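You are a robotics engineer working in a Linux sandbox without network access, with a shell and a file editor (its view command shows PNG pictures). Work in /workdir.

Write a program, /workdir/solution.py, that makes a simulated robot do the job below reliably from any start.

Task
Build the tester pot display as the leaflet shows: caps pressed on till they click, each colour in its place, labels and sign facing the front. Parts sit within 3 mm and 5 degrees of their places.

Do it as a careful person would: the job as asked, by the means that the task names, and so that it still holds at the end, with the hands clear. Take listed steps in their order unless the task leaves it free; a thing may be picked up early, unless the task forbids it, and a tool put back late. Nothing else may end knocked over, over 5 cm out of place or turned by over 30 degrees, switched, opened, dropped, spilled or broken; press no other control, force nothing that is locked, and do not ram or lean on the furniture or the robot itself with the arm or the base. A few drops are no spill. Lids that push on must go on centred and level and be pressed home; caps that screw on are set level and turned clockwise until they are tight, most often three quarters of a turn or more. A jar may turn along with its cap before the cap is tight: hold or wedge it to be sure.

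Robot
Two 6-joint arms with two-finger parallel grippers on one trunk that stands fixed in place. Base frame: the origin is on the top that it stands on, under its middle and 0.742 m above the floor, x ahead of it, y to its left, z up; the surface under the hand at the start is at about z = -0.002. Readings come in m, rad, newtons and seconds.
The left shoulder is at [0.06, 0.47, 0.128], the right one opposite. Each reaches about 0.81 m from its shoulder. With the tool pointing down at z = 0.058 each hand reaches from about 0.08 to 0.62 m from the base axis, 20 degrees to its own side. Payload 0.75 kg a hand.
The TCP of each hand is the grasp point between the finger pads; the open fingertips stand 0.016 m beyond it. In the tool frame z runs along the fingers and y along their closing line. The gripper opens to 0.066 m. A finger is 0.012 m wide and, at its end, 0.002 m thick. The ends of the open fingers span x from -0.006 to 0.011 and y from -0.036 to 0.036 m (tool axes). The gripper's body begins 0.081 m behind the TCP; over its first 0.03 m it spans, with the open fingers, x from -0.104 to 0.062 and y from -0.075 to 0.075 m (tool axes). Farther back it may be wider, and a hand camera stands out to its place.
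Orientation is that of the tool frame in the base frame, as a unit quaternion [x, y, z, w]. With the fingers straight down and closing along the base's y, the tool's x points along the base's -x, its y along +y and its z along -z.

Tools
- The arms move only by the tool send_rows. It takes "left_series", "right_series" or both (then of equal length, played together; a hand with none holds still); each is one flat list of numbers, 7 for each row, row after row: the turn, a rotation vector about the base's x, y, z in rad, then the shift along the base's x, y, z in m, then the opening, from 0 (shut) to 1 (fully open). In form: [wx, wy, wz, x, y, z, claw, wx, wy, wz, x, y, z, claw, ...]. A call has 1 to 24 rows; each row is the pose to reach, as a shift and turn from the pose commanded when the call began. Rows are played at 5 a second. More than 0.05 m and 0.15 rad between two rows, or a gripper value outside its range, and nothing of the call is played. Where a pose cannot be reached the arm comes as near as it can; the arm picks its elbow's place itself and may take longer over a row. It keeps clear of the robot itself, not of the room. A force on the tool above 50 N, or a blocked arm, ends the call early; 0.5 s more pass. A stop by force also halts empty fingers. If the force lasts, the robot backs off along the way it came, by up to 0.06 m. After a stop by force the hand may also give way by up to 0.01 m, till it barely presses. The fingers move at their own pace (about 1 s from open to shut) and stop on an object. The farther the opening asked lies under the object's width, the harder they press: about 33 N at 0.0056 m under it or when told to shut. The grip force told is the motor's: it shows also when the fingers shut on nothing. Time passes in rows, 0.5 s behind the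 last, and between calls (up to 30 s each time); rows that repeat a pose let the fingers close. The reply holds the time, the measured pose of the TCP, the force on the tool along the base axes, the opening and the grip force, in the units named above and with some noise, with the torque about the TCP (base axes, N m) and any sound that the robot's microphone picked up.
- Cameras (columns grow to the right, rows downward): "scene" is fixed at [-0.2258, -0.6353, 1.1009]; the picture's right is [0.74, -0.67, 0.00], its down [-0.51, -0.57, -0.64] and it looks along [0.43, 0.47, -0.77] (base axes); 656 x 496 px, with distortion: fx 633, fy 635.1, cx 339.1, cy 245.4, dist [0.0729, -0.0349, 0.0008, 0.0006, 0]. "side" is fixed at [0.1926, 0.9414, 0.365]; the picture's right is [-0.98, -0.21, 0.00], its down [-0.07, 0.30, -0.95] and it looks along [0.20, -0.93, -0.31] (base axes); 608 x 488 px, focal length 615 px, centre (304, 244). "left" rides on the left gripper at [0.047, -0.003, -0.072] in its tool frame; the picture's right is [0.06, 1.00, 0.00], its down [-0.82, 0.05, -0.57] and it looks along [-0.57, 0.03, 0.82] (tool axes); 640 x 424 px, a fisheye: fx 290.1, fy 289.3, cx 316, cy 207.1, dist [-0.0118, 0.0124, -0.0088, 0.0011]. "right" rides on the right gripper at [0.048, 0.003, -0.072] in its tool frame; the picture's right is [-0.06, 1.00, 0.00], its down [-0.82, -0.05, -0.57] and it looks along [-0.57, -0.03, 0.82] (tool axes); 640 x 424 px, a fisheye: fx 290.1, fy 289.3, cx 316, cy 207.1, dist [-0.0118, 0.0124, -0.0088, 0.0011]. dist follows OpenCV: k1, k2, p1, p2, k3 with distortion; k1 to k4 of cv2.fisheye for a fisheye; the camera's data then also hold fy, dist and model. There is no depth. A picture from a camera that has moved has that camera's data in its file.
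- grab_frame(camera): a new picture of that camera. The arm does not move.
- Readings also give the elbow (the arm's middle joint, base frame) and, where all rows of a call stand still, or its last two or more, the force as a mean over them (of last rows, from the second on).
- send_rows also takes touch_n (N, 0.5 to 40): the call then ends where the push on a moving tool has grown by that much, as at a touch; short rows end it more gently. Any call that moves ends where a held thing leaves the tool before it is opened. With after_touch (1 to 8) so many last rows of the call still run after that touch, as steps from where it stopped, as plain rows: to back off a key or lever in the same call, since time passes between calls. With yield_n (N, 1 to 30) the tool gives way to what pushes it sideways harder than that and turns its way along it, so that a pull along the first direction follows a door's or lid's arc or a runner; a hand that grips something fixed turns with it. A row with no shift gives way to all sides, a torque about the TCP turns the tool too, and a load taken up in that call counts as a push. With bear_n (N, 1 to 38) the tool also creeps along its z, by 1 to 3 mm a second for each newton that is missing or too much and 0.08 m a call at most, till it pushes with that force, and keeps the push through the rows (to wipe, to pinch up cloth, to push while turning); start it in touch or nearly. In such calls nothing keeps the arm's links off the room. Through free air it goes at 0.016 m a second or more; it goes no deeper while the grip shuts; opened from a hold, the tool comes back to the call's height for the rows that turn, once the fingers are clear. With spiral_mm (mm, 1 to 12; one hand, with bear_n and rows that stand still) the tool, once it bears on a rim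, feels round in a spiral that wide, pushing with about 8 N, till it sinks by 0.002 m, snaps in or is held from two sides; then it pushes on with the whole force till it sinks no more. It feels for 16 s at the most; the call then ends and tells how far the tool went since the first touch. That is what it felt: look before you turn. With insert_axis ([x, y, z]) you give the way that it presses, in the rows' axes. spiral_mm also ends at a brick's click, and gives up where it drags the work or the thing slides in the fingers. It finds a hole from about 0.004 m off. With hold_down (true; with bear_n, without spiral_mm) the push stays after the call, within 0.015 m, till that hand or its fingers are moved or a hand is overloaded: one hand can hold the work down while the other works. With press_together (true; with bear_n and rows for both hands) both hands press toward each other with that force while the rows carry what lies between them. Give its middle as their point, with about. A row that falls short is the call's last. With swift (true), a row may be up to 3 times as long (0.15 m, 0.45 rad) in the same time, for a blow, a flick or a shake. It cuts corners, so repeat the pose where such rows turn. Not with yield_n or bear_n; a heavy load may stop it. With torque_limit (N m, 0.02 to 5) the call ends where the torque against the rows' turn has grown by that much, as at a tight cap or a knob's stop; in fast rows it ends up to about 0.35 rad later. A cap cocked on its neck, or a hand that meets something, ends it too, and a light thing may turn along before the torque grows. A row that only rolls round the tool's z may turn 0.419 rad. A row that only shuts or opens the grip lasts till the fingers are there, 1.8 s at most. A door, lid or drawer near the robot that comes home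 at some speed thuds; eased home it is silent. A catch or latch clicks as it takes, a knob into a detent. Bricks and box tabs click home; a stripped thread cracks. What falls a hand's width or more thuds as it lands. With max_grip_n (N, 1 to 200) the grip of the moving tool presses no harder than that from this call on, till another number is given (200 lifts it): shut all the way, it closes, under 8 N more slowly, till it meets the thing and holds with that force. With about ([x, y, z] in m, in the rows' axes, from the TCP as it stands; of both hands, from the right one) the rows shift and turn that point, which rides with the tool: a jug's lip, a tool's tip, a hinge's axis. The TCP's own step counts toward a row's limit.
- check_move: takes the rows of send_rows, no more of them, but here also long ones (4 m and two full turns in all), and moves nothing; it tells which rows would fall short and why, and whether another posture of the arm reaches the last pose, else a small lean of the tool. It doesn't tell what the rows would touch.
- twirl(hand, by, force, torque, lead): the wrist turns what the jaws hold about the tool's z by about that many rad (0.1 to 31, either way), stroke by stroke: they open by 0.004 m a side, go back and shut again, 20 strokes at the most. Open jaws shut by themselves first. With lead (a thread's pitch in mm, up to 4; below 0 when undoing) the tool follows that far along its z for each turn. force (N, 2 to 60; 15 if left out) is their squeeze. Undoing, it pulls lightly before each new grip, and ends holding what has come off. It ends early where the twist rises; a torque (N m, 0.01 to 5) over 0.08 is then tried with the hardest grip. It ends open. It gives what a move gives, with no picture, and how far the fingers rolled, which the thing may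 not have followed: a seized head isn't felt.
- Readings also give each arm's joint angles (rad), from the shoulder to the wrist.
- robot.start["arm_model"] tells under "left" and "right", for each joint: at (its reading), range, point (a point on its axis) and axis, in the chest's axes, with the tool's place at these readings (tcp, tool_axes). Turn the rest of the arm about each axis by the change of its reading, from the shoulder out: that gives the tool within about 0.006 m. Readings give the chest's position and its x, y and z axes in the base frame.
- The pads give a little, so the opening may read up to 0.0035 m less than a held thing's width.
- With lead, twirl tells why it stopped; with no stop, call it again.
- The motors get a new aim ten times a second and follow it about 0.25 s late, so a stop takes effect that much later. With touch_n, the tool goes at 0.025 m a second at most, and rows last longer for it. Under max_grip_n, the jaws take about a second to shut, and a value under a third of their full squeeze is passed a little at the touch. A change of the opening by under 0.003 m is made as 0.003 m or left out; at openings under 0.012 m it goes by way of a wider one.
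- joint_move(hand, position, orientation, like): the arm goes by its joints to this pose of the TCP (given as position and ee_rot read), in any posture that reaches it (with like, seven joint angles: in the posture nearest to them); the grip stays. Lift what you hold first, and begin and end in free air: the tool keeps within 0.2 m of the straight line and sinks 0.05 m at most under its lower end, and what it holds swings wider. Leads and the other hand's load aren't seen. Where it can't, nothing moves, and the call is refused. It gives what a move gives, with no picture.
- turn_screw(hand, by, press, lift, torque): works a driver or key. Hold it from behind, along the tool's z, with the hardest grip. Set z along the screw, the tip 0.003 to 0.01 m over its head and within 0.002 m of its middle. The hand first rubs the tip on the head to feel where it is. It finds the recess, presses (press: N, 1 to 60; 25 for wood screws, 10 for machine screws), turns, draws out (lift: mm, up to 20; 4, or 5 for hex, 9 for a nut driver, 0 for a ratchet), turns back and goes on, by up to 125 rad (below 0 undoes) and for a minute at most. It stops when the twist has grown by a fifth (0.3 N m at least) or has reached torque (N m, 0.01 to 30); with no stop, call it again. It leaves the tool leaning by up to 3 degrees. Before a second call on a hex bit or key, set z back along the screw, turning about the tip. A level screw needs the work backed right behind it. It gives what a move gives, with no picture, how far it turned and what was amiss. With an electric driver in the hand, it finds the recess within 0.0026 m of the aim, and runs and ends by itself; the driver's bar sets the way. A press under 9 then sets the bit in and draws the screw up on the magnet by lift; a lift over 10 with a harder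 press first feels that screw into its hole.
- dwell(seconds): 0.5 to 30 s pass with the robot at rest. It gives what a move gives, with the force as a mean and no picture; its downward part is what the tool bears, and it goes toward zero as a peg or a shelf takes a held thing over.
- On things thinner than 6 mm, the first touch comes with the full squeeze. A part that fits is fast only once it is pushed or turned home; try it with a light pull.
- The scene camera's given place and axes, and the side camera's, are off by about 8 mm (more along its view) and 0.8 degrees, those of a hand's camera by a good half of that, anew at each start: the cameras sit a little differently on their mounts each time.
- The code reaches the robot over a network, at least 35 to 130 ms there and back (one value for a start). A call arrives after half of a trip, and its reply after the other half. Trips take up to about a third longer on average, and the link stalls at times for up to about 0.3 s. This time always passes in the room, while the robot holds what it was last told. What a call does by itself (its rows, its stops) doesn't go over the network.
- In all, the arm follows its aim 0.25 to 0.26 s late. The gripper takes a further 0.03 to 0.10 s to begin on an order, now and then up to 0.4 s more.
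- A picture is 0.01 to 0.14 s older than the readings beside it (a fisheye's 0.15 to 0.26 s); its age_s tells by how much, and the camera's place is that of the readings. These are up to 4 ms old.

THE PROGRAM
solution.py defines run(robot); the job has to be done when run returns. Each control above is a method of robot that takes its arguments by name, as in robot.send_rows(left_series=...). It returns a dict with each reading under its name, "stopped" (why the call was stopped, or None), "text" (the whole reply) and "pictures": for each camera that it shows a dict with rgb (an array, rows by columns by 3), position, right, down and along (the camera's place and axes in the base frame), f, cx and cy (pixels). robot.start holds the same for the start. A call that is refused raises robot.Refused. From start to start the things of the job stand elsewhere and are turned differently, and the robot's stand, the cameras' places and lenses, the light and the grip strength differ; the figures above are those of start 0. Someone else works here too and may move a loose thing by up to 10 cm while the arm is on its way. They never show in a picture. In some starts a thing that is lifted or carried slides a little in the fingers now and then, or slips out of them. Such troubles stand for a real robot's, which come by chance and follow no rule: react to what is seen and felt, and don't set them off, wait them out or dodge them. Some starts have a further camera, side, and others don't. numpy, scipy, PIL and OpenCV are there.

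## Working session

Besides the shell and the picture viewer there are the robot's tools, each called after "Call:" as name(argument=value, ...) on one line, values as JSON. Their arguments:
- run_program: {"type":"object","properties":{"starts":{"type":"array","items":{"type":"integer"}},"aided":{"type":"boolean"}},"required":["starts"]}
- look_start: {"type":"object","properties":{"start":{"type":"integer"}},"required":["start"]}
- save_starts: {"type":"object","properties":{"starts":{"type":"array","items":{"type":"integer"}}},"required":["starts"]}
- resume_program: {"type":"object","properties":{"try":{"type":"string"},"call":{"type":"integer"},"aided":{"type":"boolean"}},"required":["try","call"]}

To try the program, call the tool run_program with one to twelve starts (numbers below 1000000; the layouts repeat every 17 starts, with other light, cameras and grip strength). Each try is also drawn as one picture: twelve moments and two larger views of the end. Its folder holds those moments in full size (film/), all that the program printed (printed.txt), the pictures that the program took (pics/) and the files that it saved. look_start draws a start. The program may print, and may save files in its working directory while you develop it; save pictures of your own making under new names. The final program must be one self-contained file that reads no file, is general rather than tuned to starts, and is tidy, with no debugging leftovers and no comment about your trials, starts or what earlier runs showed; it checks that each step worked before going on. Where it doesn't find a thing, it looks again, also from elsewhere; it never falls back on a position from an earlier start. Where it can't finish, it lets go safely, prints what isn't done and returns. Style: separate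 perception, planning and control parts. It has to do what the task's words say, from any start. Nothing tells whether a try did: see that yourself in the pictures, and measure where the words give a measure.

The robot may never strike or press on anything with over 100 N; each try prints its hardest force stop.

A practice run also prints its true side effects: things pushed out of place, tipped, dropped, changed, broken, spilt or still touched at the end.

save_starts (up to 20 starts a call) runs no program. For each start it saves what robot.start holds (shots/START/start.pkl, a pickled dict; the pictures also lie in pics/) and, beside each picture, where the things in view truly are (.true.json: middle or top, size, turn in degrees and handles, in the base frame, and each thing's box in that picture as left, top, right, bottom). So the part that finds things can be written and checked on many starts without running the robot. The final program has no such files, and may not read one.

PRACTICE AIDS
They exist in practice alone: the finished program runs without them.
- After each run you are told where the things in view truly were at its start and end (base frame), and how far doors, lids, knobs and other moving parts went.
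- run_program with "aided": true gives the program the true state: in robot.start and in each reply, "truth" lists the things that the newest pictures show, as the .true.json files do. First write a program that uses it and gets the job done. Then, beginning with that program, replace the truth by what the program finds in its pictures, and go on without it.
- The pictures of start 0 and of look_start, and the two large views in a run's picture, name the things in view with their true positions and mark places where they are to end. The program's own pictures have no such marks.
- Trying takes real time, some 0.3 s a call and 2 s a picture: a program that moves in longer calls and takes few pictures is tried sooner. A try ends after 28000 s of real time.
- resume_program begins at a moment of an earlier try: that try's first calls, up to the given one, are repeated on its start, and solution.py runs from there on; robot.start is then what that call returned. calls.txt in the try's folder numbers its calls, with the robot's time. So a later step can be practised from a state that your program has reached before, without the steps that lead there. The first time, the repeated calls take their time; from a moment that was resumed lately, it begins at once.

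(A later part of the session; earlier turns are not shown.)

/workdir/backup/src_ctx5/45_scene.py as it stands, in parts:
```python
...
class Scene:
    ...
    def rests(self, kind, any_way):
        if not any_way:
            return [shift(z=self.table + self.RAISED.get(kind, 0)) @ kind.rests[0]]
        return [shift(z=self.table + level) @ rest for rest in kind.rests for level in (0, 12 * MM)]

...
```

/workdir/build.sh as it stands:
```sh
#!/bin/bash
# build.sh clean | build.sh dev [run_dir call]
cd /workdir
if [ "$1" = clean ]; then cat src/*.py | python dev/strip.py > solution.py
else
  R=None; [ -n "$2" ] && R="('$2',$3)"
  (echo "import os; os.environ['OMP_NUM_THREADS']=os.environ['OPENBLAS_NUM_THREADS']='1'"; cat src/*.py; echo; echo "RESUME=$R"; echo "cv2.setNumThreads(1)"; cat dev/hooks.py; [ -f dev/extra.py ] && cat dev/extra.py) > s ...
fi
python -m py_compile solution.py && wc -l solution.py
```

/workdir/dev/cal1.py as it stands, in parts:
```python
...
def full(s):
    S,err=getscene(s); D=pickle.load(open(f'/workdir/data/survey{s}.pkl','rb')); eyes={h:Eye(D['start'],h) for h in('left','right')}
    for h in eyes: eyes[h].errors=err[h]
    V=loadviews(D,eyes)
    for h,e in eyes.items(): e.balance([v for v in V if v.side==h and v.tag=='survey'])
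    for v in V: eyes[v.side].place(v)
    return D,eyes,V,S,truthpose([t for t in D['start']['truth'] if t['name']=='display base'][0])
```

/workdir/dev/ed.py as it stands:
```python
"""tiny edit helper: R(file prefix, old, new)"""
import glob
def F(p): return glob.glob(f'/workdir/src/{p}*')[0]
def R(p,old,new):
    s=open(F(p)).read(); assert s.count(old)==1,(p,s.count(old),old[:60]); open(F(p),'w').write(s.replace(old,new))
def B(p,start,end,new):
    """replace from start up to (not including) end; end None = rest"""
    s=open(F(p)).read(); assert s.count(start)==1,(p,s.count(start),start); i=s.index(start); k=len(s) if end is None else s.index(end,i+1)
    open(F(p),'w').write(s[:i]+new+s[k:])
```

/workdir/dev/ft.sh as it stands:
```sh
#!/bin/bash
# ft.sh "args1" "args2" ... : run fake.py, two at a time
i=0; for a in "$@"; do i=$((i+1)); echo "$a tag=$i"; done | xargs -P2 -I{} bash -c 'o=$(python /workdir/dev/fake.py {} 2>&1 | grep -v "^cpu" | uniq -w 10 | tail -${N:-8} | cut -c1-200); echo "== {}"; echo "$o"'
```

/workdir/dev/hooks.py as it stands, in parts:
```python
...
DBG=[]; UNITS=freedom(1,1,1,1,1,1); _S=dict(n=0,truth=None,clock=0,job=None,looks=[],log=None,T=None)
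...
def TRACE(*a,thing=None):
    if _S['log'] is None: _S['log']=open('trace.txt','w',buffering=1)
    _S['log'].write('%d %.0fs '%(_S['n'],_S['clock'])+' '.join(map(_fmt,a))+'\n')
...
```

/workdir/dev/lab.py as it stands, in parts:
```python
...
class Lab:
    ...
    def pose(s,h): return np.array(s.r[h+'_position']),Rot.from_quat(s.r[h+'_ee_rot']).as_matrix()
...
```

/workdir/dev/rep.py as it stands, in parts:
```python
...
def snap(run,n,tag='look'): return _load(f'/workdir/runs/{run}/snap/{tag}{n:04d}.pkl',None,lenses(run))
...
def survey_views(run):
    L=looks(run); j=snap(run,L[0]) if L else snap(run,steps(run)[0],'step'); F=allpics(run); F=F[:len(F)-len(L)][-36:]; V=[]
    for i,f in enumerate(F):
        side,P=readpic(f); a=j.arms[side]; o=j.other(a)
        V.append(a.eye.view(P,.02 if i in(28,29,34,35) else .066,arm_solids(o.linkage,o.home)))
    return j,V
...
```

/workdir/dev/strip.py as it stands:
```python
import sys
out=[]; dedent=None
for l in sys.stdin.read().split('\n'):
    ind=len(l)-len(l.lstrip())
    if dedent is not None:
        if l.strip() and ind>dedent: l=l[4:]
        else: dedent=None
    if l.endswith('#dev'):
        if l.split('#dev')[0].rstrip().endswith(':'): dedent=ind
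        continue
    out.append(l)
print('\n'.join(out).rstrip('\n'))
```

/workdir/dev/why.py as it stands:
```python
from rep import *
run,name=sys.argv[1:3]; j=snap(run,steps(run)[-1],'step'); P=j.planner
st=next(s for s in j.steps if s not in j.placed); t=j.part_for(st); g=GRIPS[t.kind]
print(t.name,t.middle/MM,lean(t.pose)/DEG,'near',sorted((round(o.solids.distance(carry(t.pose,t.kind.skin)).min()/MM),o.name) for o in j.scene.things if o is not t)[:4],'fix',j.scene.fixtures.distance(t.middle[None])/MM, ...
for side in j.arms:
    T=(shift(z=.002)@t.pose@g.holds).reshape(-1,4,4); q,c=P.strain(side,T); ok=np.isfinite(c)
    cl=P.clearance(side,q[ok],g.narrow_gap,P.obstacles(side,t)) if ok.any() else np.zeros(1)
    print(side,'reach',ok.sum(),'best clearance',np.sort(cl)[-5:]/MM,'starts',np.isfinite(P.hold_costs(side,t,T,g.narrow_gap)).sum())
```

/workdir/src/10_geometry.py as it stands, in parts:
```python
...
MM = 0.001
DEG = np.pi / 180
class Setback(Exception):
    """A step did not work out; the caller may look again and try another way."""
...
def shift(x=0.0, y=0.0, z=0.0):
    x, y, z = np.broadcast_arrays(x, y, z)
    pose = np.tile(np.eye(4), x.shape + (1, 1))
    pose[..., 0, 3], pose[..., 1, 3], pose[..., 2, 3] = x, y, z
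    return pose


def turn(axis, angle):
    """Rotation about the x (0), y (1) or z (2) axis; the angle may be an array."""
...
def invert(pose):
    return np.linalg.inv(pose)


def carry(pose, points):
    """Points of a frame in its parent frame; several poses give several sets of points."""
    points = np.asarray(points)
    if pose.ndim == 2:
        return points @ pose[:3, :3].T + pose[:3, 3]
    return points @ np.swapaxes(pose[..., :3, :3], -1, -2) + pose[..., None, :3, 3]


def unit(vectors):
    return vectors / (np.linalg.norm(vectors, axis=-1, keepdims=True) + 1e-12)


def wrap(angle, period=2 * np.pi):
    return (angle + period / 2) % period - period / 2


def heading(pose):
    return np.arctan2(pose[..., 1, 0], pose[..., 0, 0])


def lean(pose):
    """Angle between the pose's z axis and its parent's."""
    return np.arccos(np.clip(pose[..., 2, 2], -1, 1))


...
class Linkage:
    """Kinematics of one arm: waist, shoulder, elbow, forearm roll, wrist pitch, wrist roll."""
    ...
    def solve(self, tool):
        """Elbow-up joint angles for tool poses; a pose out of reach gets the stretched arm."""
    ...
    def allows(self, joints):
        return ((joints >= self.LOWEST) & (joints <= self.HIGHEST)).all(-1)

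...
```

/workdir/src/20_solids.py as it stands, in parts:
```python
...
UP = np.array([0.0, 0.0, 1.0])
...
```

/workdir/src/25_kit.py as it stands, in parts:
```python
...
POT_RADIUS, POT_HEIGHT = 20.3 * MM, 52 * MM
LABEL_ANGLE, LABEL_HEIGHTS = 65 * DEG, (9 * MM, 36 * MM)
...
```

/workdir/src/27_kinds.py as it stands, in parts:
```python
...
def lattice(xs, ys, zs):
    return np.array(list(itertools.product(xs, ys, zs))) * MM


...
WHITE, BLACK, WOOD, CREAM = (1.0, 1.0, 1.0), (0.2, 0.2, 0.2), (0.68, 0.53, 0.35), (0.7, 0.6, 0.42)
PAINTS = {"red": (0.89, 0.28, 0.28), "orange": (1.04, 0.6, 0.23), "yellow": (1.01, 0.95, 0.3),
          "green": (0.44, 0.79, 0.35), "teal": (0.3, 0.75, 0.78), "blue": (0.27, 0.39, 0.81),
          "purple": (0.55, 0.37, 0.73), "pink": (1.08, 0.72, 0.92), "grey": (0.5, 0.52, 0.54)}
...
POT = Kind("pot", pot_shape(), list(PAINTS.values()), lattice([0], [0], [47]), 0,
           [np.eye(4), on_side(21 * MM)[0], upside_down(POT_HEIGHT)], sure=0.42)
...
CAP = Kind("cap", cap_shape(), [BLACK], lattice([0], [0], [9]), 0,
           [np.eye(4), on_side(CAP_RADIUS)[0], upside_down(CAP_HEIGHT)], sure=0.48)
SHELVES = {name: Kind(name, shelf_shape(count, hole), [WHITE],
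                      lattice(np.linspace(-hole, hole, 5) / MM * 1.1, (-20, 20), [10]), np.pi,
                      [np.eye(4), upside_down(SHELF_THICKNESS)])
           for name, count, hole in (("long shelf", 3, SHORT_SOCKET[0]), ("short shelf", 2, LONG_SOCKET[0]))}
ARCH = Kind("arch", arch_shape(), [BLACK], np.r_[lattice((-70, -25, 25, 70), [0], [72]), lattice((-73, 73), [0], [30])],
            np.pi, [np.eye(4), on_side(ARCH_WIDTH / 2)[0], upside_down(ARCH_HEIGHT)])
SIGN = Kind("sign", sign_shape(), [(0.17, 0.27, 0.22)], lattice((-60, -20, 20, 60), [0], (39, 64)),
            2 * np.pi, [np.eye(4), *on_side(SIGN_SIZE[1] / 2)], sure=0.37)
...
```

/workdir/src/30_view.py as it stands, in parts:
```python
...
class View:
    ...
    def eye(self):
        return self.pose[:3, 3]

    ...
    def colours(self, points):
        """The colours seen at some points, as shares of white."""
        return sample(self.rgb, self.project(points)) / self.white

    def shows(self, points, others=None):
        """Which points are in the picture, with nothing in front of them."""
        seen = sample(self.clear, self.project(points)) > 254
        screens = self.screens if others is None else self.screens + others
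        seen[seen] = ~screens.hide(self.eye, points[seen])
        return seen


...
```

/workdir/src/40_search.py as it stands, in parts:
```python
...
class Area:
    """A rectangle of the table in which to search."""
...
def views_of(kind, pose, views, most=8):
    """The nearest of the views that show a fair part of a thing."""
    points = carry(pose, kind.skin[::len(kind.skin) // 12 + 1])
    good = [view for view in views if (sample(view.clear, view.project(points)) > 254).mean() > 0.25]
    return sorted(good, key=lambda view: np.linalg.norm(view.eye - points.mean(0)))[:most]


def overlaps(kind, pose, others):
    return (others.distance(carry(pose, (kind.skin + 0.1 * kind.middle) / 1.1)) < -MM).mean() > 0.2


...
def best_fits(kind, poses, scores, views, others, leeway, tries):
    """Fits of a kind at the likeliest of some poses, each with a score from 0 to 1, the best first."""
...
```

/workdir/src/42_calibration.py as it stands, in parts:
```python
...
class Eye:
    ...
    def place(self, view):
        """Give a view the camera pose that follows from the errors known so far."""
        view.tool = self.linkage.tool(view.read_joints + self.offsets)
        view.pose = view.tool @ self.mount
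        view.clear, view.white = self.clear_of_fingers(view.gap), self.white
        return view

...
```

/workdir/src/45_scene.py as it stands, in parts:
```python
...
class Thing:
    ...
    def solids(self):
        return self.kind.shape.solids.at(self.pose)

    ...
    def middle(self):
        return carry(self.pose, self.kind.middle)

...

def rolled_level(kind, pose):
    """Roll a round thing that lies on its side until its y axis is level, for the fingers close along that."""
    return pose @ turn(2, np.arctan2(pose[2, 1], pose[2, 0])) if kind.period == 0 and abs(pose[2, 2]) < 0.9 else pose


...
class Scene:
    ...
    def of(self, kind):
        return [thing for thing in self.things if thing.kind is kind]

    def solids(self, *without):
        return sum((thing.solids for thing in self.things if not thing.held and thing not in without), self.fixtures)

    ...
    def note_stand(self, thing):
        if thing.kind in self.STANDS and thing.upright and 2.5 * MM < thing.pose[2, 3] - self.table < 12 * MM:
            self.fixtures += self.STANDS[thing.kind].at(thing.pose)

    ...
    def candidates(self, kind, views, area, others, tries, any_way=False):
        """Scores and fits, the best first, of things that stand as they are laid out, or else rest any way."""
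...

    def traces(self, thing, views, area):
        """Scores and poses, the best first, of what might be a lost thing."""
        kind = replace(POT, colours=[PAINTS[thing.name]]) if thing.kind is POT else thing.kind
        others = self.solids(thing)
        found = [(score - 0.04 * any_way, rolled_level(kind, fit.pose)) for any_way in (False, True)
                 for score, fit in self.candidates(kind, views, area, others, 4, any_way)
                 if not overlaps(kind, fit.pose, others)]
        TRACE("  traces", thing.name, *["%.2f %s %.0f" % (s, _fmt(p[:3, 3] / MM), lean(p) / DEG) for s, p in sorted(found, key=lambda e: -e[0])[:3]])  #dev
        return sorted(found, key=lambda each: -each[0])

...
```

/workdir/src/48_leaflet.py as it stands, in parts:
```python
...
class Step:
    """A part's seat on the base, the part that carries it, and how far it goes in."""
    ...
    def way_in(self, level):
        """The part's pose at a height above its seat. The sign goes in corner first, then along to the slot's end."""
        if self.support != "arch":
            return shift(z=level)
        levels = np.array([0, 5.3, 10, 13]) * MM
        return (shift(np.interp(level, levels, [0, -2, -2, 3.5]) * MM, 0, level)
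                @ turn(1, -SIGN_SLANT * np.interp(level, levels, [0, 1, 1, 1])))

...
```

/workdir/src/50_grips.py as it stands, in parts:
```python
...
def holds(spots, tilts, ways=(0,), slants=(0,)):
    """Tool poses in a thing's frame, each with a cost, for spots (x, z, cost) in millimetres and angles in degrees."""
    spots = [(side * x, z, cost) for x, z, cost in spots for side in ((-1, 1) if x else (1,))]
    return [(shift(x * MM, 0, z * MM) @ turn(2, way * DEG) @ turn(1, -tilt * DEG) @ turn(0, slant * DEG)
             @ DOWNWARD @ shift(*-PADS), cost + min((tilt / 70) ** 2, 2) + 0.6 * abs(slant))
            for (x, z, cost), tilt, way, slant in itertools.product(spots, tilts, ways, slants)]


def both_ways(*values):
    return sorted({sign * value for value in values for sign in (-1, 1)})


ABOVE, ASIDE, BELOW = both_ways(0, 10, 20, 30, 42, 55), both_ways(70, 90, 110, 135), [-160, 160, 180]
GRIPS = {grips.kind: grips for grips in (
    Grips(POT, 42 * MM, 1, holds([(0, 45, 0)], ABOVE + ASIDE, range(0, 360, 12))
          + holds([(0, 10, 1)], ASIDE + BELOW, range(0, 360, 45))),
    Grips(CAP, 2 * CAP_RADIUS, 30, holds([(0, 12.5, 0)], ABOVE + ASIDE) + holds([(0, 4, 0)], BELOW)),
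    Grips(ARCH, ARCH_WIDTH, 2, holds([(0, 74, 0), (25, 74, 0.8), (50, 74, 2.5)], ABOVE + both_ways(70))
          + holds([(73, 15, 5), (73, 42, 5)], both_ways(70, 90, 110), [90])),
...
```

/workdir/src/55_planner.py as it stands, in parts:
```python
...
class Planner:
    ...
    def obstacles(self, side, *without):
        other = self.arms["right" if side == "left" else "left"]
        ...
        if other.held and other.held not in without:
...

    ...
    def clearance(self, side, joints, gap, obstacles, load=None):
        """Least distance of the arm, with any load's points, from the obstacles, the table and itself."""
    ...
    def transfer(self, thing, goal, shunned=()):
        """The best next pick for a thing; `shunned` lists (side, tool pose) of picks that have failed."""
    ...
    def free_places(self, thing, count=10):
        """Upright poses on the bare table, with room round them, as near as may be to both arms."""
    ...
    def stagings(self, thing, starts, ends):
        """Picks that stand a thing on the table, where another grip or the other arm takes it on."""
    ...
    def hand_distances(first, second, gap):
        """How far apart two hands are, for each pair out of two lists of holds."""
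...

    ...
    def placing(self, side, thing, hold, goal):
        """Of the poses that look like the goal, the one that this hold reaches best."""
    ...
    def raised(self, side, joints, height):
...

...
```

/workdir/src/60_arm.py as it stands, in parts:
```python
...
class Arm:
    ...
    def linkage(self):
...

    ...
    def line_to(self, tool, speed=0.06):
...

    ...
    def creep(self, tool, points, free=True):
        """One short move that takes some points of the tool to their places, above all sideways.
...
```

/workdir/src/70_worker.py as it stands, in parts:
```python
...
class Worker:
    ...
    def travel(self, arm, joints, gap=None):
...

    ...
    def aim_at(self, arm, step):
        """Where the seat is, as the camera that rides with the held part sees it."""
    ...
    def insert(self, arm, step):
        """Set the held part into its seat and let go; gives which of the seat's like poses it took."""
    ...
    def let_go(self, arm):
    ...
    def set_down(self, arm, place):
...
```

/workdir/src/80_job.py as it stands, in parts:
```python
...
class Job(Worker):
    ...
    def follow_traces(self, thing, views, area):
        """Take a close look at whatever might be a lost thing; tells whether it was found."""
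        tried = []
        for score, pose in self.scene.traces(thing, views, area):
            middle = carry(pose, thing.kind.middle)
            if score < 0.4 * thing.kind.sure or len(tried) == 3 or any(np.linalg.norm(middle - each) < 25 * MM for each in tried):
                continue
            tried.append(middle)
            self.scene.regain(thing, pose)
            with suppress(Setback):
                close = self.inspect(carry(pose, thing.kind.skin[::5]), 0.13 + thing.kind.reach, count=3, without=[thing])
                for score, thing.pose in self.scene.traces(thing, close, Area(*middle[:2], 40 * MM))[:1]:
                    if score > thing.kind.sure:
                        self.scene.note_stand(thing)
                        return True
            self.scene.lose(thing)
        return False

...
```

```bash
cd /workdir/dev; cat > t10.py <<'EOF'
from rep import *
g=GRIPS[CAP]
for z in (4,2,0):
  for tl in (180,160,135,110,90):
    h=np.array([p for p,c in holds([(0,z,0)],[tl,-tl])])
    top=np.array([p for p,c in holds([(0,12.5,0)],[0,20,-20,-42],range(0,360,12))]); top2=np.array([p for p,c in holds([(0,16,0)],[0,20,-20,-42],range(0,360,12))])
    print(z,tl,Planner.hand_distances(h,top,g.width).max(1)/MM,Planner.hand_distances(h,top2,g.width).max(1)/MM)
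EOF
python t10.py; grep -n "def turn" -A12 ../src/10*; grep -n "def heading" -A8 ../src/10*
```

```text
4 180 [0.68 0.68] [0.65 0.65]
4 160 [-0.36  0.28] [0.55 0.65]
4 135 [0.57 0.06] [0.83 1.22]
4 110 [-0.26  0.48] [0.57 0.24]
4 90 [-1.05 -0.81] [-0.   -0.16]
2 180 [0.28 0.28] [1.59 1.59]
2 160 [-0.67 -0.26] [1.49 1.76]
2 135 [0.11 0.44] [2.33 2.66]
2 110 [ 0.09 -0.24] [0.76 1.1 ]
2 90 [ 0.62 -0.35] [-0.02  0.49]
0 180 [0.88 0.88] [2.48 2.48]
0 160 [0.68 0.88] [2.5  2.62]
0 135 [1.17 1.55] [4.05 4.33]
0 110 [0.92 0.5 ] [1.84 2.36]
0 90 [-0.24 -0.02] [0.67 0.82]
36:def turn(axis, angle):
37-    """Rotation about the x (0), y (1) or z (2) axis; the angle may be an array."""
38-    angle = np.asarray(angle, float)
39-    i, j = (axis + 1) % 3, (axis + 2) % 3
40-    pose = np.tile(np.eye(4), angle.shape + (1, 1))
41-    pose[..., i, i] = pose[..., j, j] = np.cos(angle)
42-    pose[..., j, i] = np.sin(angle)
43-    pose[..., i, j] = -pose[..., j, i]
44-    return pose
45-
46-
47-def make_pose(rotation, position):
48-    pose = np.eye(4)
82:def heading(pose):
83-    return np.arctan2(pose[..., 1, 0], pose[..., 0, 0])
84-
85-
86-def lean(pose):
87-    """Angle between the pose's z axis and its parent's."""
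88-    return np.arccos(np.clip(pose[..., 2, 2], -1, 1))
89-
90-
```

```bash
cd /workdir/dev && python - <<'EOF'
from ed import *
B('45','def read_label(','class Scene:','''ROUND = np.arange(120) * 3 * DEG


def creaminess(pot, views, others, heights, painted):
    """For each angle round a pot, from -1 to 1: whether it has the label's colour at some heights, against another."""
    out = np.c_[np.sin(ROUND), -np.cos(ROUND), 0 * ROUND]
    label, weight = np.zeros(len(ROUND)), np.zeros(len(ROUND))
    tint = unit(np.add(CREAM, 0.1)) - unit(np.add(PAINTS[pot.name], 0.1))
    for view in views:
        plain = carry(pot.pose, 21.8 * MM * out + painted * MM * UP)
        facing = (unit(view.eye - plain) * (out @ pot.pose[:3, :3].T)).sum(1)
        trust = np.clip(facing - 0.25, 0, 0.4) * view.shows(plain, others) / np.linalg.norm(view.eye - pot.middle)
        paint = unit(view.colours(plain) + 0.1)
        for height in heights:
            ring = carry(pot.pose, POT_RADIUS * out + height * MM * UP)
            share = (unit(view.colours(ring) + 0.1) - paint) @ tint / (tint @ tint)
            seen = trust * view.shows(ring, others)
            label, weight = label + seen * np.clip(4 * share - 1.8, -1, 1), weight + seen
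    return label / (weight + 0.5)


def read_label(pot, views, others):
    """The turn about its axis that takes a pot's front to the middle of its label, if that shows clearly."""
    window = np.where(np.abs(wrap(ROUND[:, None] - ROUND)) < LABEL_ANGLE, 1, -1)
    scores = window @ creaminess(pot, views, others, (13, 19, 27, 32), 44)
    best = scores.argmax()
    rival = scores[np.abs(wrap(ROUND - ROUND[best])) > 14 * DEG].max()
    DBG.append((pot.name, scores[best], scores[best] - rival))  #dev
    return ROUND[best] if scores[best] - rival > 3 else None


''')
R('45','''    def face(self, pot, views):''','''    def tell_ends(self, pot, views):
        """A pot's two ends look much alike, but its label lies nearer to the bottom."""
        low, high = (creaminess(pot, views, self.solids(pot), [height], 52 - height).clip(0).sum() for height in (12, 40))
        TRACE("  ends", pot.name, "%.1f %.1f" % (low, high))  #dev
        if high > 2 * low + 3:
            pot.pose = pot.pose @ shift(z=POT_HEIGHT) @ turn(1, np.pi)

    def face(self, pot, views):''')
B('45','    def stand_on_table','    # ---- the display','')
R('80','''                        self.scene.note_stand(thing)
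                        return True''','''                        self.scene.note_stand(thing)
                        if thing.kind is POT:
                            self.scene.tell_ends(thing, close)
                        return True''')
R('80','''            pot.pose = fit.pose
            self.scene.face(pot, views)''','''            pot.pose = fit.pose
            self.scene.tell_ends(pot, views)
            self.scene.face(pot, views)''')
R('48','''    depth: float

''','''    depth: float
    rest: np.ndarray = field(default_factory=lambda: np.eye(4))

''')
B('70','    def insert(','        for clearance in','''    def insert(self, arm, step):
        """Set the held part into its seat and let go; gives which of the seat's like poses it took."""
        seat = self.scene.base.pose @ step.seat
        way_round = invert(seat) @ self.planner.placing(arm.side, arm.held, arm.hold, seat @ step.rest)
        self.travel(arm, arm.linkage.solve(seat @ step.way_in(step.depth + 25 * MM) @ way_round @ arm.hold))
        seat = self.aim_at(arm, step)
        for x, y in np.array(self.PROBES) * step.play:
            arm.line_to(seat @ step.way_in(step.depth + 10 * MM) @ way_round @ arm.hold, 0.04)
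            seat = self.aim_at(arm, step)
            if self.lower(arm, step, seat @ shift(x, y), way_round):
                self.let_go(arm)
                return step.seat @ way_round
            arm.line_to(shift(z=16 * MM) @ arm.tool, 0.04)
        raise Setback(f"the {step.name} does not go into its place")

    def lower(self, arm, step, seat, way_round):
        """Go down in short strokes, pushing a little harder where the part stalls; tells whether it went in."""
        def height():
            return carry(invert(seat) @ arm.held.pose @ invert(way_round), step.feet)[:, 2]

        def stroke(level, free):
            hold = way_round @ arm.hold
            arm.creep(seat @ step.way_in(level) @ hold, carry(invert(hold), step.feet), free)
            TRACE("  lower", carry(invert(seat) @ arm.held.pose @ invert(way_round), step.feet) / MM - step.feet / MM, arm.force[2:])  #dev

''')
B('70','    def set_down(','    def press_cap','''    def set_down(self, arm, place):
        thing, base = arm.held, self.scene.base.pose
        spot = shift(*place[:2, 3], self.scene.table) @ turn(2, heading(place))
        step = Step(thing.name, thing.kind, invert(base) @ spot, "table", 0.0, invert(spot) @ place)
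        thing.pose = rolled_level(thing.kind, base @ self.insert(arm, step))

''')
R('55','''    def free_places(self, thing, count=10):
        """Upright poses on the bare table, with room round them, as near as may be to both arms."""''','''    def free_places(self, thing, lying=False, count=10):
        """Poses on the bare table, with room round them, as near as may be to both arms."""''')
R('55','''        yaws = np.arange(0, 2 * np.pi / len(GRIPS[kind].symmetries), 2 * np.pi / 15 if kind is POT else 15 * DEG)
''','''        yaws = np.arange(0, 360 / (1 if lying else len(GRIPS[kind].symmetries)), 15 if kind.period else 24) * DEG
''')
R('55','''            poses = shift(*spot, self.scene.table) @ turn(2, yaws)
''','''            poses = shift(*spot, self.scene.table) @ turn(2, yaws) @ kind.rests[lying]
''')
R('55','''    def stagings(self, thing, starts, ends):
        """Picks that stand a thing on the table, where another grip or the other arm takes it on."""
        grips, places = GRIPS[thing.kind], self.free_places(thing)
        first, second = {}, np.full(len(places), 12.0 if not thing.upright else np.inf)''','''    def stagings(self, thing, starts, ends, lying=False):
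        """Picks that set a thing on the table, where another grip or the other arm takes it on."""
        grips, places = GRIPS[thing.kind], self.free_places(thing, lying, 4 if lying else 10)
        first, second = {}, np.full(len(places), 12.0 if not thing.upright else np.inf)''')
R('55','''        plan = min(plans, key=lambda each: each.cost)
''','''        if min(plan.cost for plan in plans) == np.inf and len(grips.symmetries) > 2 and not thing.upright:
            plans += self.stagings(thing, starts, ends, lying=True)
        plan = min(plans, key=lambda each: each.cost)
''')
R('50','holds([(0, 12.5, 0)], ABOVE + ASIDE) + holds([(0, 4, 0)], BELOW)','holds([(0, 12.5, 0)], ABOVE) + holds([(0, 9, 0)], ASIDE)')
R('55','''(4 if thing.kind in (SIGN, ARCH) else 9):''','''{SIGN: 4, ARCH: 4, CAP: np.inf}.get(thing.kind, 9):''')
R('55','np.where(apart > MM, 20 * MM / np.maximum(apart, MM), np.inf)','np.where(apart > 6 * MM, 20 * MM / np.abs(apart), np.inf)')
EOF
cd ..; ./build.sh dev; time N=5 dev/ft.sh "2 skip=0 stop=1 drop:red:2" "3 skip=9 stop=10 drop:teal:1" "5 skip=7 stop=8 drop:cap:2" "7 skip=7 stop=8 drop:cap:1" "8 skip=14 stop=15" "6 skip=1 stop=2 drop:orange:1"; grep -h "ends" runs/fake[126]/trace.txt
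```

```text
2621 solution.py
== 2 skip=0 stop=1 drop:red:2 tag=1
   !! ['drop', 'red', '2']
Setback: the left arm was stopped: the held thing left the tool.
   released red at [  79.9 -159.8   -4.1] lean 0
The display is built.
t 188 calls 158 seated 1/19 labels [0.4] held []
== 3 skip=9 stop=10 drop:teal:1 tag=2
Setback: the left arm was stopped: the held thing left the tool.
   !! HIT 109 left purple -3.5
   released teal at [102.8  79.8  42.9] lean 175
The display is built.
t 288 calls 220 seated 10/19 labels [ 0.0  0.0  0.0  0.0 -0.4] held []
== 5 skip=7 stop=8 drop:cap:2 tag=3
   !! ['drop', 'cap', '2']
Setback: the right arm was stopped: the held thing left the tool.
Setback: no way was found to take the cap to its place.
Not done: cap.
t 87 calls 66 seated 7/19 labels [0.0 0.0 0.0 0.0] held []
== 7 skip=7 stop=8 drop:cap:1 tag=4
   !! ['drop', 'cap', '1']
Setback: the right arm was stopped: the held thing left the tool.
   released cap at [284.7 -71.3   3.4] lean 94
The display is built.
t 164 calls 135 seated 7/19 labels [0.0 0.0 0.0 0.0] held []
== 8 skip=14 stop=15 tag=5
   released short shelf at [120.1 -40.0  -1.7] lean 0
The display is built.
t 94 calls 80 seated 15/19 labels [0.0 0.0 0.0 0.0 0.0 0.0 0.0] held []
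== 6 skip=1 stop=2 drop:orange:1 tag=6
   !! ['drop', 'orange', '1']
Setback: the left arm was stopped: the held thing left the tool.
   released orange at [120.3 179.6  47.3] lean 178
The display is built.
t 204 calls 159 seated 2/19 labels [0.0 0.1] held []
51 68s   ends red 0.0 30.3
109 138s   ends red 13.8 0.0
99 132s   ends teal 0.0 0.2
138 177s   ends teal 0.0 2.1
149 197s   ends teal 0.0 12.6
47 58s   ends orange 0.0 0.0
86 105s   ends orange 0.0 22.3
real	0m43.232s
user	1m10.605s
sys	0m3.465s
```

```bash
cd /workdir && grep -v "lower\|bear" runs/fake4/trace.txt | cut -c1-170 | tail -32;  grep -v "lower\|bear" runs/fake2/trace.txt | cut -c1-170 | sed -n 6,30p
```

```text
15 23s   track cap score 0.51 (0.60 0.44 0.77) moved [-0.0 -0.0 -0.0 0.0 -0.0 0.0]
17 25s   gap 17.5 hold off [0.0 0.3 0.4 0.1 0.2 -0.1]
20 28s SETBACK the right arm was stopped: the held thing left the tool
23 31s snapshot cpu 2
37 53s   traces cap 0.56 [476.5 -36.8 0.9] 93 0.36 [465.1 -233.8 -0.3] 91 0.35 [484.9 -39.4 -9.3] 0
51 72s   traces cap 0.60 [476.9 -37.1 0.3] 90 0.25 [485.3 -39.7 -8.8] 0 0.06 [474.2 -18.6 12.4] 97
51 72s STEP cap right 13.6 stage  tilt 90
55 78s   track cap score 0.49 (0.58 0.42 0.77) moved [0.2 0.0 -0.0 -0.1 -0.4 -0.0]
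59 81s   track cap score 0.52 (0.60 0.45 0.77) moved [-0.1 0.0 -0.0 0.3 0.4 -0.0]
61 83s   gap 17.8 hold off [-0.2 -0.3 -0.7 0.2 -0.2 0.2]
68 94s   held 0.47 0.55 36 [-0.6 -0.2 0.0 0.0 -0.3 0.0] [-2.8 -0.3 3.0 0.1 -4.3 -0.1] SLID
72 97s   held 0.55 0.55 39 [-0.1 -0.1 0.2 0.0 0.1 0.0] [-0.2 -0.1 0.3 0.0 0.1 0.0] 
77 100s   held 0.54 0.54 38 [-0.0 -0.0 0.1 0.0 -0.0 -0.0] [-0.0 -0.0 0.1 0.0 -0.0 -0.0] 
77 100s   height [-0.9]
81 105s STEP cap left 3.1   tilt 55
87 115s   track cap score 0.54 (0.62 0.46 0.65) moved [1.2 0.0 0.9 0.5 4.0 -0.0]
91 119s   track cap score 0.56 (0.65 0.48 0.65) moved [0.5 -0.0 0.7 -0.2 0.4 0.0]
93 121s   gap 17.7 hold off [0.1 0.2 0.1 0.0 -0.4 -0.2]
100 131s   held 0.50 0.51 43 [0.0 0.0 0.2 0.0 -0.0 0.1] [-0.2 0.0 4.5 -0.0 -16.3 -0.1] 
100 131s   display 0.86 259 [-0.0 -0.0 0.1 -0.0 0.0 -0.0] [0.3 0.3 0.4]
100 131s   support 0.86 152 [0.0 -0.0 -0.0 -0.0 0.0 0.0]
104 134s   held 0.50 0.51 43 [0.0 0.0 0.0 0.0 0.0 0.1] [-0.1 0.0 4.3 -0.0 -16.4 -0.1] 
104 134s   display 0.85 246 [0.0 0.0 0.1 -0.0 0.0 0.0] [0.3 0.3 0.4]
104 134s   support 0.87 138 [0.0 0.0 -0.0 0.0 0.0 -0.0]
112 139s   held 0.50 0.51 43 [-0.0 0.0 0.0 0.0 0.0 0.0] [-0.2 0.0 4.4 -0.0 -16.4 -0.1] 
112 139s   height [-0.2]
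118 145s   display 0.83 317 [-0.0 0.1 0.1 -0.0 0.0 -0.0] [0.3 0.3 0.3]
118 145s   misfit cap 0.65 64 [-0.1 -0.1 0.1 -0.1 0.1 0.0] 0.1
118 145s snapshot cpu 10
122 150s   display 0.82 190 [0.1 0.0 0.0 -0.1 0.0 0.0] [0.3 0.3 0.3]
122 150s   misfit cap 0.55 37 [-0.1 -0.0 -0.2 0.2 0.2 -0.0] 0.3
129 156s     > joint_move heard: snap
19 26s SETBACK the left arm was stopped: the held thing left the tool
22 28s snapshot cpu 1
35 48s   traces teal 0.73 [181.7 321.7 12.4] 90 0.26 [179.7 306.3 9.8] 85 0.21 [192.2 397.1 14.3] 93
48 65s   traces teal 0.25 [179.0 307.7 9.4] 84 0.21 [192.4 390.2 12.2] 88 0.17 [184.1 341.3 -7.6] 1
60 80s   traces teal 0.71 [181.6 321.9 11.8] 89 0.26 [175.1 336.0 54.6] 168 0.23 [145.8 345.2 21.7] 97
73 97s   traces teal 0.28 [179.7 308.2 12.2] 90 0.21 [192.5 392.8 14.1] 92 0.14 [181.8 341.5 -7.2] 1
86 116s   traces teal 0.70 [182.0 322.0 12.1] 89 0.32 [179.1 308.4 12.7] 91 0.23 [194.8 385.6 23.6] 94
99 132s   traces teal 0.58 [189.6 375.0 13.6] 91 0.20 [179.0 300.9 13.0] 92 0.14 [193.3 395.8 12.5] 89
99 132s   ends teal 0.0 0.2
99 132s STEP teal left 4.1 stage  tilt 55
103 139s   track teal score 0.70 (0.77 0.63 0.51) moved [1.3 -1.0 1.2 -0.2 0.4 0.0]
107 142s   track teal score 0.70 (0.75 0.65 0.77) moved [0.0 0.2 -1.7 -1.6 -3.7 -0.1]
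109 144s   gap 39.2 hold off [0.2 -0.0 -0.1 0.0 -0.5 0.2]
116 154s   held 0.82 0.68 41 [-0.2 -0.4 -0.3 0.1 -0.2 -0.3] [-2.0 -0.4 1.0 0.1 5.1 -0.3] 
120 157s   held 0.83 0.83 41 [0.0 -0.1 -0.1 -0.0 -0.1 0.1] [0.0 -0.1 -0.2 -0.0 -0.1 0.1] 
125 160s   held 0.85 0.76 41 [-0.6 0.0 0.1 -0.0 1.2 0.0] [-1.4 0.0 0.6 -0.0 4.5 -0.0] 
125 160s   height [-0.6]
138 177s   ends teal 0.0 2.1
149 197s   ends teal 0.0 12.6
149 197s STEP teal right 7.9 stage air tilt 135
154 205s   track teal score 0.78 (0.89 0.69 0.56) moved [0.4 0.1 0.5 0.2 -1.2 0.0]
158 209s   track teal score 0.78 (0.88 0.68 0.56) moved [-0.1 -0.0 -0.1 0.1 -0.0 0.0]
160 211s   gap 39.0 hold off [0.5 0.1 0.1 -0.0 -0.1 -0.1]
167 222s   held 0.87 0.88 50 [0.0 0.1 0.6 0.0 0.5 -0.1] [-0.0 0.1 0.9 0.0 0.7 -0.1] 
171 228s   track teal score 0.76 (0.88 0.67 0.63) moved [2.7 -0.6 2.2 -0.2 -2.6 -0.0]
```

```bash
cd /workdir/dev && python why.py fake3 cap; cat hooks.py
```

```text
cap [ 431.   -268.35   -0.58] 179.98117131967237 near [(61, 'short shelf'), (63, 'cap'), (126, 'sign'), (136, 'rack')] fix [114.99] clutter [223.91]
left reach 0 best clearance [0.] starts 0
right reach 136 best clearance [6.15 6.15 6.15 6.15 6.15] starts 30
"""exec'd at the end of the dev build: tracing, snapshots, resume"""
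import pickle as _pk, time as _time, io as _io, os as _os
np.set_printoptions(linewidth=220,suppress=True,precision=1,floatmode='fixed')
DBG=[]; UNITS=freedom(1,1,1,1,1,1); _S=dict(n=0,truth=None,clock=0,job=None,looks=[],log=None,T=None)
def _fmt(a):
    if isinstance(a,np.ndarray): return '['+' '.join('%.1f'%x for x in a.ravel())+']'
    if isinstance(a,tuple): return '('+' '.join('%.2f'%x if isinstance(x,(float,np.floating)) else str(x) for x in a)+')'
    return str(a)
def TRACE(*a,thing=None):
    if _S['log'] is None: _S['log']=open('trace.txt','w',buffering=1)
    _S['log'].write('%d %.0fs '%(_S['n'],_S['clock'])+' '.join(map(_fmt,a))+'\n')
_KINDS={k.name:k for k in [BASE,POT,CAP,ARCH,SIGN,RACK,CUP,LEAFLET,*POSTS.values(),*SHELVES.values()]}
class _P(_pk.Pickler):
    def persistent_id(s,o):
        if isinstance(o,Kind): return ('kind',o.name)
        if isinstance(o,type) and globals().get(o.__name__) is o: return ('class',o.__name__)
        if isinstance(o,_Proxy): return ('robot',0)
        if type(o).__name__=='method': return ('big',0)
        if isinstance(o,Lens): return ('lens',[s for s,a in _S['job'].arms.items() if a.eye.lens is o][0])
        if isinstance(o,np.ndarray) and o.size>100000: return ('big',0)
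def _load(f,robot=None,lenses=None):
    class U(_pk.Unpickler):
        def persistent_load(s,p): return _KINDS[p[1]] if p[0]=='kind' else globals()[p[1]] if p[0]=='class' else robot if p[0]=='robot' else lenses[p[1]] if p[0]=='lens' else None
    job=U(open(f,'rb')).load()
    for a in job.arms.values():
        a.eye.masks={}; a.eye.disc=np.uint8(a.eye.lens.rays[...,2]>np.cos(Lens.FIELD))*255
    return job
def SNAPSHOT(job,tag='step'):
    _os.makedirs('snap',exist_ok=True)
    with open('snap/%s%04d.pkl'%(tag,_S['n']),'wb') as f: _P(f).dump(job)
    if tag=='step': TRACE('snapshot cpu %.0f'%_time.process_time())
def RESTORE(job):
    if RESUME:
        f='/workdir/runs/%s/snap/step%04d.pkl'%RESUME
        job=_load(f if _os.path.exists(f) else f.replace('/step','/look'),job.arms['left'].robot,{s:a.eye.lens for s,a in job.arms.items()}); _S['n']=RESUME[1]
        fresh=leaflet_steps(); job.placed={fresh[job.steps.index(k)]:v for k,v in job.placed.items()}; job.steps=fresh; job.tries=Counter()
    _S['job']=job; return job
class _Proxy:
    def __init__(s,r):
        s._r=r; s.start=dict(r.start); s.Refused=r.Refused
        if RESUME:
            import json
            f='/workdir/runs/%s/lenses.pkl'%RESUME[0]
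            P=_pk.load(open(f,'rb')) if _os.path.exists(f) else _pk.load(open('/workdir/shots/%s/start.pkl'%RESUME[0].split('start')[1],'rb'))['pictures']
            s.start['pictures']={h:dict(P[h],rgb=np.zeros((424,640,3),np.uint8)) for h in('left','right')}
        _pk.dump({h:{k:v for k,v in s.start['pictures'][h].items() if k!='rgb'} for h in('left','right')},open('lenses.pkl','wb'))
    def __getattr__(s,k):
        def f(**a):
            _S['n']+=1; r=getattr(s._r,k)(**a); _S['clock']=r.get('clock',_S['clock'])
            extra=[l for l in r['text'].split('\n') if l.strip() and not l.startswith(('left_','right_','chest','clock','left joints allow','right joints allow'))]
            if extra and (k!='grab_frame' or _S.get('verbose')): TRACE('    >',k,' | '.join(extra)[:300])
            if _S.get('verbose'): print(_S['n'],k,sorted(set(r)-_S.setdefault('keys',set()))); _S['keys']|=set(r)
            if k=='grab_frame':
                if r.get('truth'): _S['looks'].append((_S['n'],r['truth']))
                if _S['job'].scene.base is not None: SNAPSHOT(_S['job'],'look')
            else:
                _S['last']=r
            return r
        return f
_run=run
def run(robot):
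    try: _run(_Proxy(robot))
    finally:
        _pk.dump((robot.start.get('truth'),_S['looks']),open('truth.pkl','wb')); print('cpu %.0f'%_time.process_time())
```

```bash
cd /workdir/dev && python - <<'EOF'
from ed import *
R('50','''ABOVE, ASIDE, BELOW = both_ways(0, 10, 20, 30, 42, 55), both_ways(70, 90, 110, 135), [-160, 160, 180]''',
'''ABOVE, ASIDE, BELOW = both_ways(0, 10, 20, 30, 42, 55), both_ways(70, 90, 110) + [-125, 145], [-160, 160, 180]''')
B('45','    def traces(','        TRACE("  traces"','''    def traces(self, thing, views, area, hints=()):
        """Scores and poses, the best first, of what might be a lost thing; `hints` are poses to try in any case."""
        kind, others = thing.kind, self.solids(thing)
        if kind is POT:
            kind = replace(POT, colours=[PAINTS[thing.name]], probes=lattice([0], [0], (6, 47)))
        fits = [each for any_way in (False, True) for each in self.candidates(kind, views, area, others, 4, any_way)]
        poses = [*hints, *(fit.pose for score, fit in fits if score > 0.7 * kind.sure)]
        for pose in [*hints, *(end_for_end(kind, pose) for pose in poses)]:
            fits += best_fits(kind, pose[None], np.ones(1), views, others, self.LYING, 1)
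        found = [(score - 0.02 * (lean(fit.pose) > 6 * DEG), rolled_level(kind, fit.pose)) for score, fit in fits
                 if not overlaps(kind, fit.pose, others)]
''')
R('45','''def rolled_level(''','''def end_for_end(kind, pose):
    return pose @ shift(z=kind.height) @ turn(1, np.pi)


def rolled_level(''')
R('45','pot.pose = pot.pose @ shift(z=POT_HEIGHT) @ turn(1, np.pi)','pot.pose = end_for_end(POT, pot.pose)')
R('80','close, Area(*middle[:2], 40 * MM))[:1]','close, Area(*middle[:2], 40 * MM), [pose])[:1]')
EOF
cd ..; ./build.sh dev; time N=5 dev/ft.sh "3 skip=9 stop=10 drop:teal:1" "5 skip=7 stop=8 drop:cap:2" "7 skip=7 stop=8 drop:cap:1" "6 skip=7 stop=8 drop:cap:1"; grep -h "traces" runs/fake[1234]/trace.txt | cut -c1-150
```

```text
2629 solution.py
== 3 skip=9 stop=10 drop:teal:1 tag=1
   !! ['drop', 'teal', '1']
Setback: the left arm was stopped: the held thing left the tool.
   released teal at [100.1  80.1  -7.9] lean 0
The display is built.
t 183 calls 140 seated 10/19 labels [ 0.0  0.0  0.0  0.0 -0.0] held []
== 5 skip=7 stop=8 drop:cap:2 tag=2
   released cap at [ 80.3 -99.7  -1.2] lean 90
Setback: no clear way was found for the right arm.
Setback: the cap cannot be set down from this hold.
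Not done: cap.
t 150 calls 116 seated 7/19 labels [0.0 0.0 0.0 0.0] held ['cap']
== 7 skip=7 stop=8 drop:cap:1 tag=3
   !! ['drop', 'cap', '1']
Setback: the right arm was stopped: the held thing left the tool.
The display is built.
t 130 calls 102 seated 8/19 labels [0.0 0.0 0.0 0.0] held []
== 6 skip=7 stop=8 drop:cap:1 tag=4
   !! ['drop', 'cap', '1']
Setback: the right arm was stopped: the held thing left the tool.
   released cap at [140.0  39.9   2.8] lean 90
The display is built.
t 206 calls 164 seated 8/19 labels [0.0 0.0 0.0 0.0] held []
35 48s   traces teal 0.75 [181.7 321.7 12.4] 89 0.71 [189.4 375.0 13.1] 91 0.71 [189.3 375.0 13.1] 91
48 65s   traces teal 0.69 [181.9 321.7 12.6] 90 0.69 [181.9 321.8 12.6] 90 0.59 [189.9 375.0 13.7] 92
36 48s   traces cap 0.68 [431.0 -268.3 8.9] 180 0.68 [431.0 -268.3 8.9] 180 0.58 [424.1 -350.2 -10.1] 0
51 73s   traces cap 0.75 [431.0 -268.3 8.9] 180 0.75 [431.0 -268.3 8.9] 180 0.75 [431.0 -268.4 8.9] 180
37 53s   traces cap 0.60 [492.1 -42.0 0.2] 89 0.58 [476.5 -36.8 0.9] 93 0.40 [484.7 -40.5 8.1] 172
51 73s   traces cap 0.66 [492.1 -42.1 0.3] 90 0.66 [492.1 -42.1 0.3] 90 0.63 [476.8 -37.1 0.4] 90
37 52s   traces cap 0.70 [462.4 -198.6 3.3] 90 0.61 [478.4 -198.9 3.2] 90 0.51 [472.2 -200.3 10.2] 165
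52 78s   traces cap 0.68 [462.3 -198.6 3.5] 90 0.68 [462.3 -198.6 3.5] 90 0.57 [478.4 -198.7 3.6] 91
real	0m27.213s
user	0m45.747s
sys	0m1.610s
```

```bash
cd /workdir/dev && ls ../runs/032_start8/snap | grep look | tail -8 | tr '\n' ' '; python rep.py 032_start8 b $(ls ../runs/032_start8/snap | grep look | tail -4 | sed 's/look0*//;s/.pkl//'); tail -12 ../runs/fake2/trace.txt | cut -c1-170
```

```text
look0904.pkl look0908.pkl look0918.pkl look0923.pkl look0927.pkl look0931.pkl look0935.pkl look0940.pkl 95 128s SETBACK no clear way was found for the right arm
98 131s snapshot cpu 12
98 131s SETBACK the cap cannot be set down from this hold
101 133s snapshot cpu 12
101 133s SETBACK the cap cannot be set down from this hold
104 136s snapshot cpu 12
104 136s SETBACK the cap cannot be set down from this hold
107 139s snapshot cpu 12
107 139s SETBACK the cap cannot be set down from this hold
110 142s snapshot cpu 12
110 142s SETBACK the cap cannot be set down from this hold
113 145s snapshot cpu 12
```

View /workdir/view/a.png

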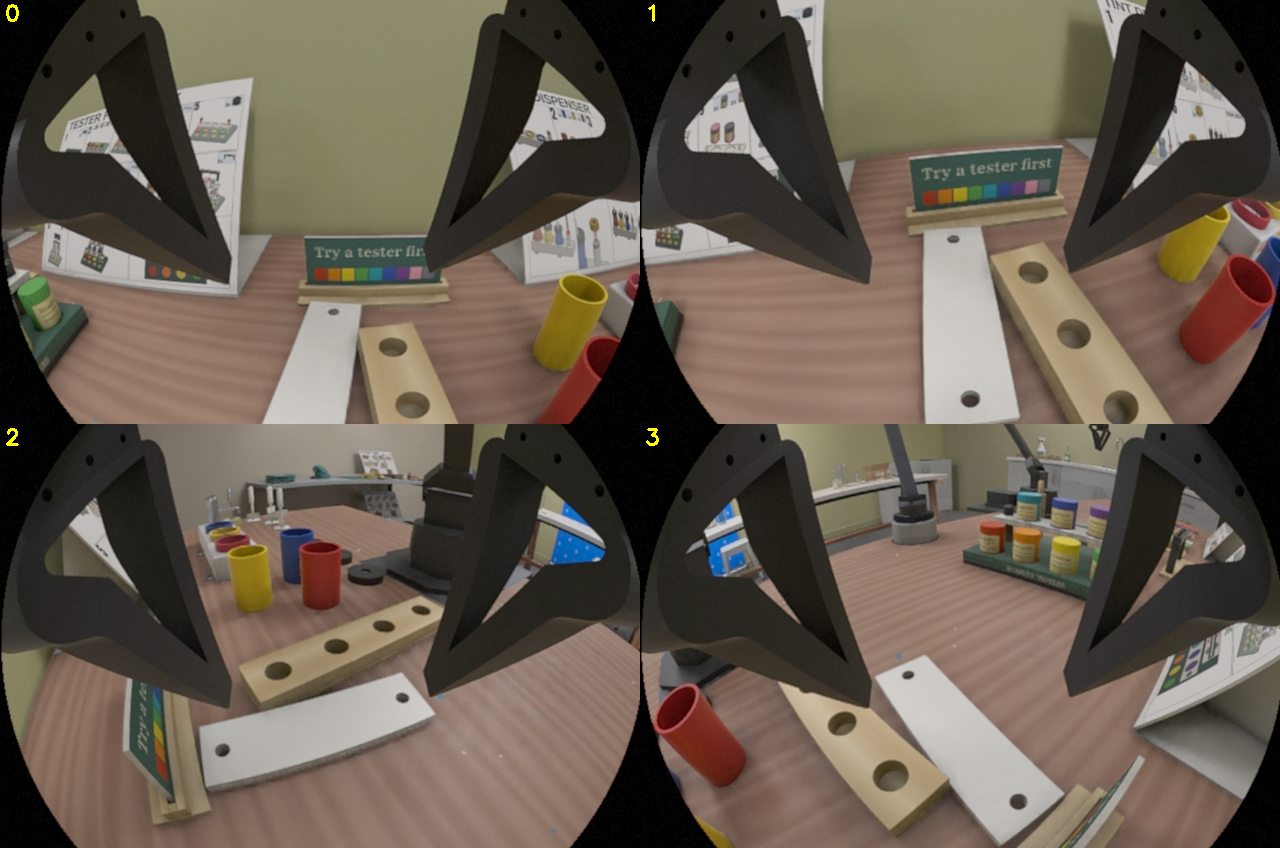

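```bash
cd /workdir/dev && grep -n "def circle" -A16 ../src/20*; cat > t11.py <<'EOF'
from rep import *
for run in ('032_start0','032_start2','032_start3','032_start4','032_start8'):
    j,V=survey_views(run)
    for k in SHELVES.values():
        t=j.scene.of(k)[0]; o=j.scene.solids(t); v=views_of(k,t.pose,V,3)
        print(run,k.name,['%.2f'%best_fits(k,p[None],np.ones(1),v,o,j.scene.LYING,1)[0][0] for p in(t.pose,end_for_end(k,t.pose))])
EOF
python t11.py; grep -v "lower\|snapshot" ../runs/fake2/trace.txt | sed -n 8,24p | cut -c1-150
```

```text
114:    def circle(self, radius, z, x=0.0, y=0.0, face=1, sunk=False):
115-        """The rim of a drum's top (face 1) or bottom (face -1), or that of a hole sunk into a top."""
116-        angles = 2 * np.pi * self._shares(2 * np.pi * radius, least=12)[:, 0]
117-        out = np.c_[np.cos(angles), np.sin(angles), 0 * angles]
118-        pieces = np.cross(UP, out) * 2 * np.pi * radius / len(angles)
119-        self._add([x, y, z] + radius * out, pieces, face * UP, face * UP if sunk else out, -out if sunk else None)
120-
121-    def flank(self, radius, bottom, top, x=0.0, y=0.0, top_radius=None):
122-        """A round side, whose outline depends on where it is seen from."""
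123-        growth = 0 if top_radius is None else top_radius - radius
124-        shares = self._shares(top - bottom)
125-        rows = np.broadcast_arrays(x, y, bottom + shares * (top - bottom), radius + shares * growth,
126-                                   growth / (top - bottom), (top - bottom) / len(shares))
127-        self.flanks = np.r_[self.flanks, np.hstack(rows)]
128-
129-    def add_drum(self, radius, bottom, top, x=0.0, y=0.0, rims=(-1, 1)):
130-        self.solids += drum(radius, bottom, top, x, y)
032_start0 long shelf ['0.75', '0.75']
032_start0 short shelf ['0.68', '0.65']
032_start2 long shelf ['0.66', '0.65']
032_start2 short shelf ['0.73', '0.75']
032_start3 long shelf ['0.69', '0.72']
032_start3 short shelf ['0.74', '0.78']
032_start4 long shelf ['0.66', '0.66']
032_start4 short shelf ['0.71', '0.72']
032_start8 long shelf ['0.73', '0.72']
032_start8 short shelf ['0.69', '0.67']
51 73s STEP cap right 14.2 stage  tilt 145
56 81s   track cap score 0.72 (0.87 0.59 0.77) moved [-0.0 0.0 -0.0 -0.1 -0.0 -0.0]
60 84s   track cap score 0.76 (0.88 0.65 0.77) moved [0.0 -0.0 -0.0 0.1 0.1 -0.0]
62 86s   gap 17.2 hold off [-0.1 0.1 0.1 -0.2 0.2 0.0]
69 98s   held 0.79 0.77 12 [-0.0 0.0 0.2 0.0 0.1 0.0] [-0.0 0.1 0.0 0.0 -0.6 0.1] 
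73 100s   held 0.79 0.77 12 [-0.0 0.0 0.0 -0.0 0.1 -0.0] [0.0 0.0 -0.2 0.0 -0.5 0.1] 
78 103s   held 0.68 0.65 13 [-0.2 -0.0 0.2 -0.0 0.0 -0.0] [-0.3 -0.0 0.3 0.0 -0.2 0.0] 
78 103s   height [-0.7]
82 108s STEP cap right 13.0 stage  tilt 90
87 120s   track cap score 0.68 (0.86 0.54 0.77) moved [-0.6 0.3 -0.3 -0.1 0.3 0.0]
91 123s   track cap score 0.72 (0.84 0.61 0.77) moved [-0.1 0.0 -0.0 0.4 -0.0 0.0]
93 125s   gap 17.5 hold off [-0.1 -0.1 -0.1 0.0 -0.0 0.4]
95 128s SETBACK no clear way was found for the right arm
98 131s SETBACK the cap cannot be set down from this hold
101 133s SETBACK the cap cannot be set down from this hold
104 136s SETBACK the cap cannot be set down from this hold
107 139s SETBACK the cap cannot be set down from this hold
```

```bash
cd /workdir/dev && cat > t12.py <<'EOF'
from rep import *
j=snap('fake2',91); P=j.planner; a=j.arms['right']; t=[t for t in j.scene.of(CAP) if not t.upright][0]
st=next(s for s in j.steps if s not in j.placed)
p=P.transfer(t,j.scene.base.pose@st.seat); print(p.cost,p.stage[:3,3],lean(p.stage))
j=snap('fake2',98,'step'); P=j.planner; a=j.arms['right']
g=P.placing('right',a.held,a.hold,p.stage); q=a.linkage.solve(shift(z=.025)@g@a.hold); print(a.joints,q,a.linkage.allows(a.joints),a.linkage.allows(q))
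load=carry(invert(a.hold),CAP.skin)
for h in(0,.02,.04,.09,.15,.22): print(h,P.clearance('right',np.array([P.raised('right',x,h) for x in(a.joints,q)]),a.gap,P.obstacles('right'),load)/MM,[a.linkage.allows(P.raised('right',x,h)) for x in(a.joints,q)])
print(Linkage.LOWEST,Linkage.HIGHEST)
EOF
python t12.py
```

```text
13.081530106407193 [ 0.12  0.04 -0.  ] 1.5707963267948966
[1.53 0.21 1.95 0.   0.99 1.63] [ 1.47  0.58  1.38 -0.    1.08  1.58] True True
0 [20.93 15.3 ] [np.True_, np.True_]
0.02 [20.93 15.3 ] [np.True_, np.True_]
0.04 [20.93 15.3 ] [np.True_, np.True_]
0.09 [20.93 15.3 ] [np.True_, np.True_]
0.15 [20.93 15.3 ] [np.True_, np.True_]
0.22 [20.93 15.3 ] [np.True_, np.True_]
[-2.95 -1.75  0.42 -2.95  0.22 -2.95] [2.95 1.15 2.95 2.95 2.05 2.95]
```

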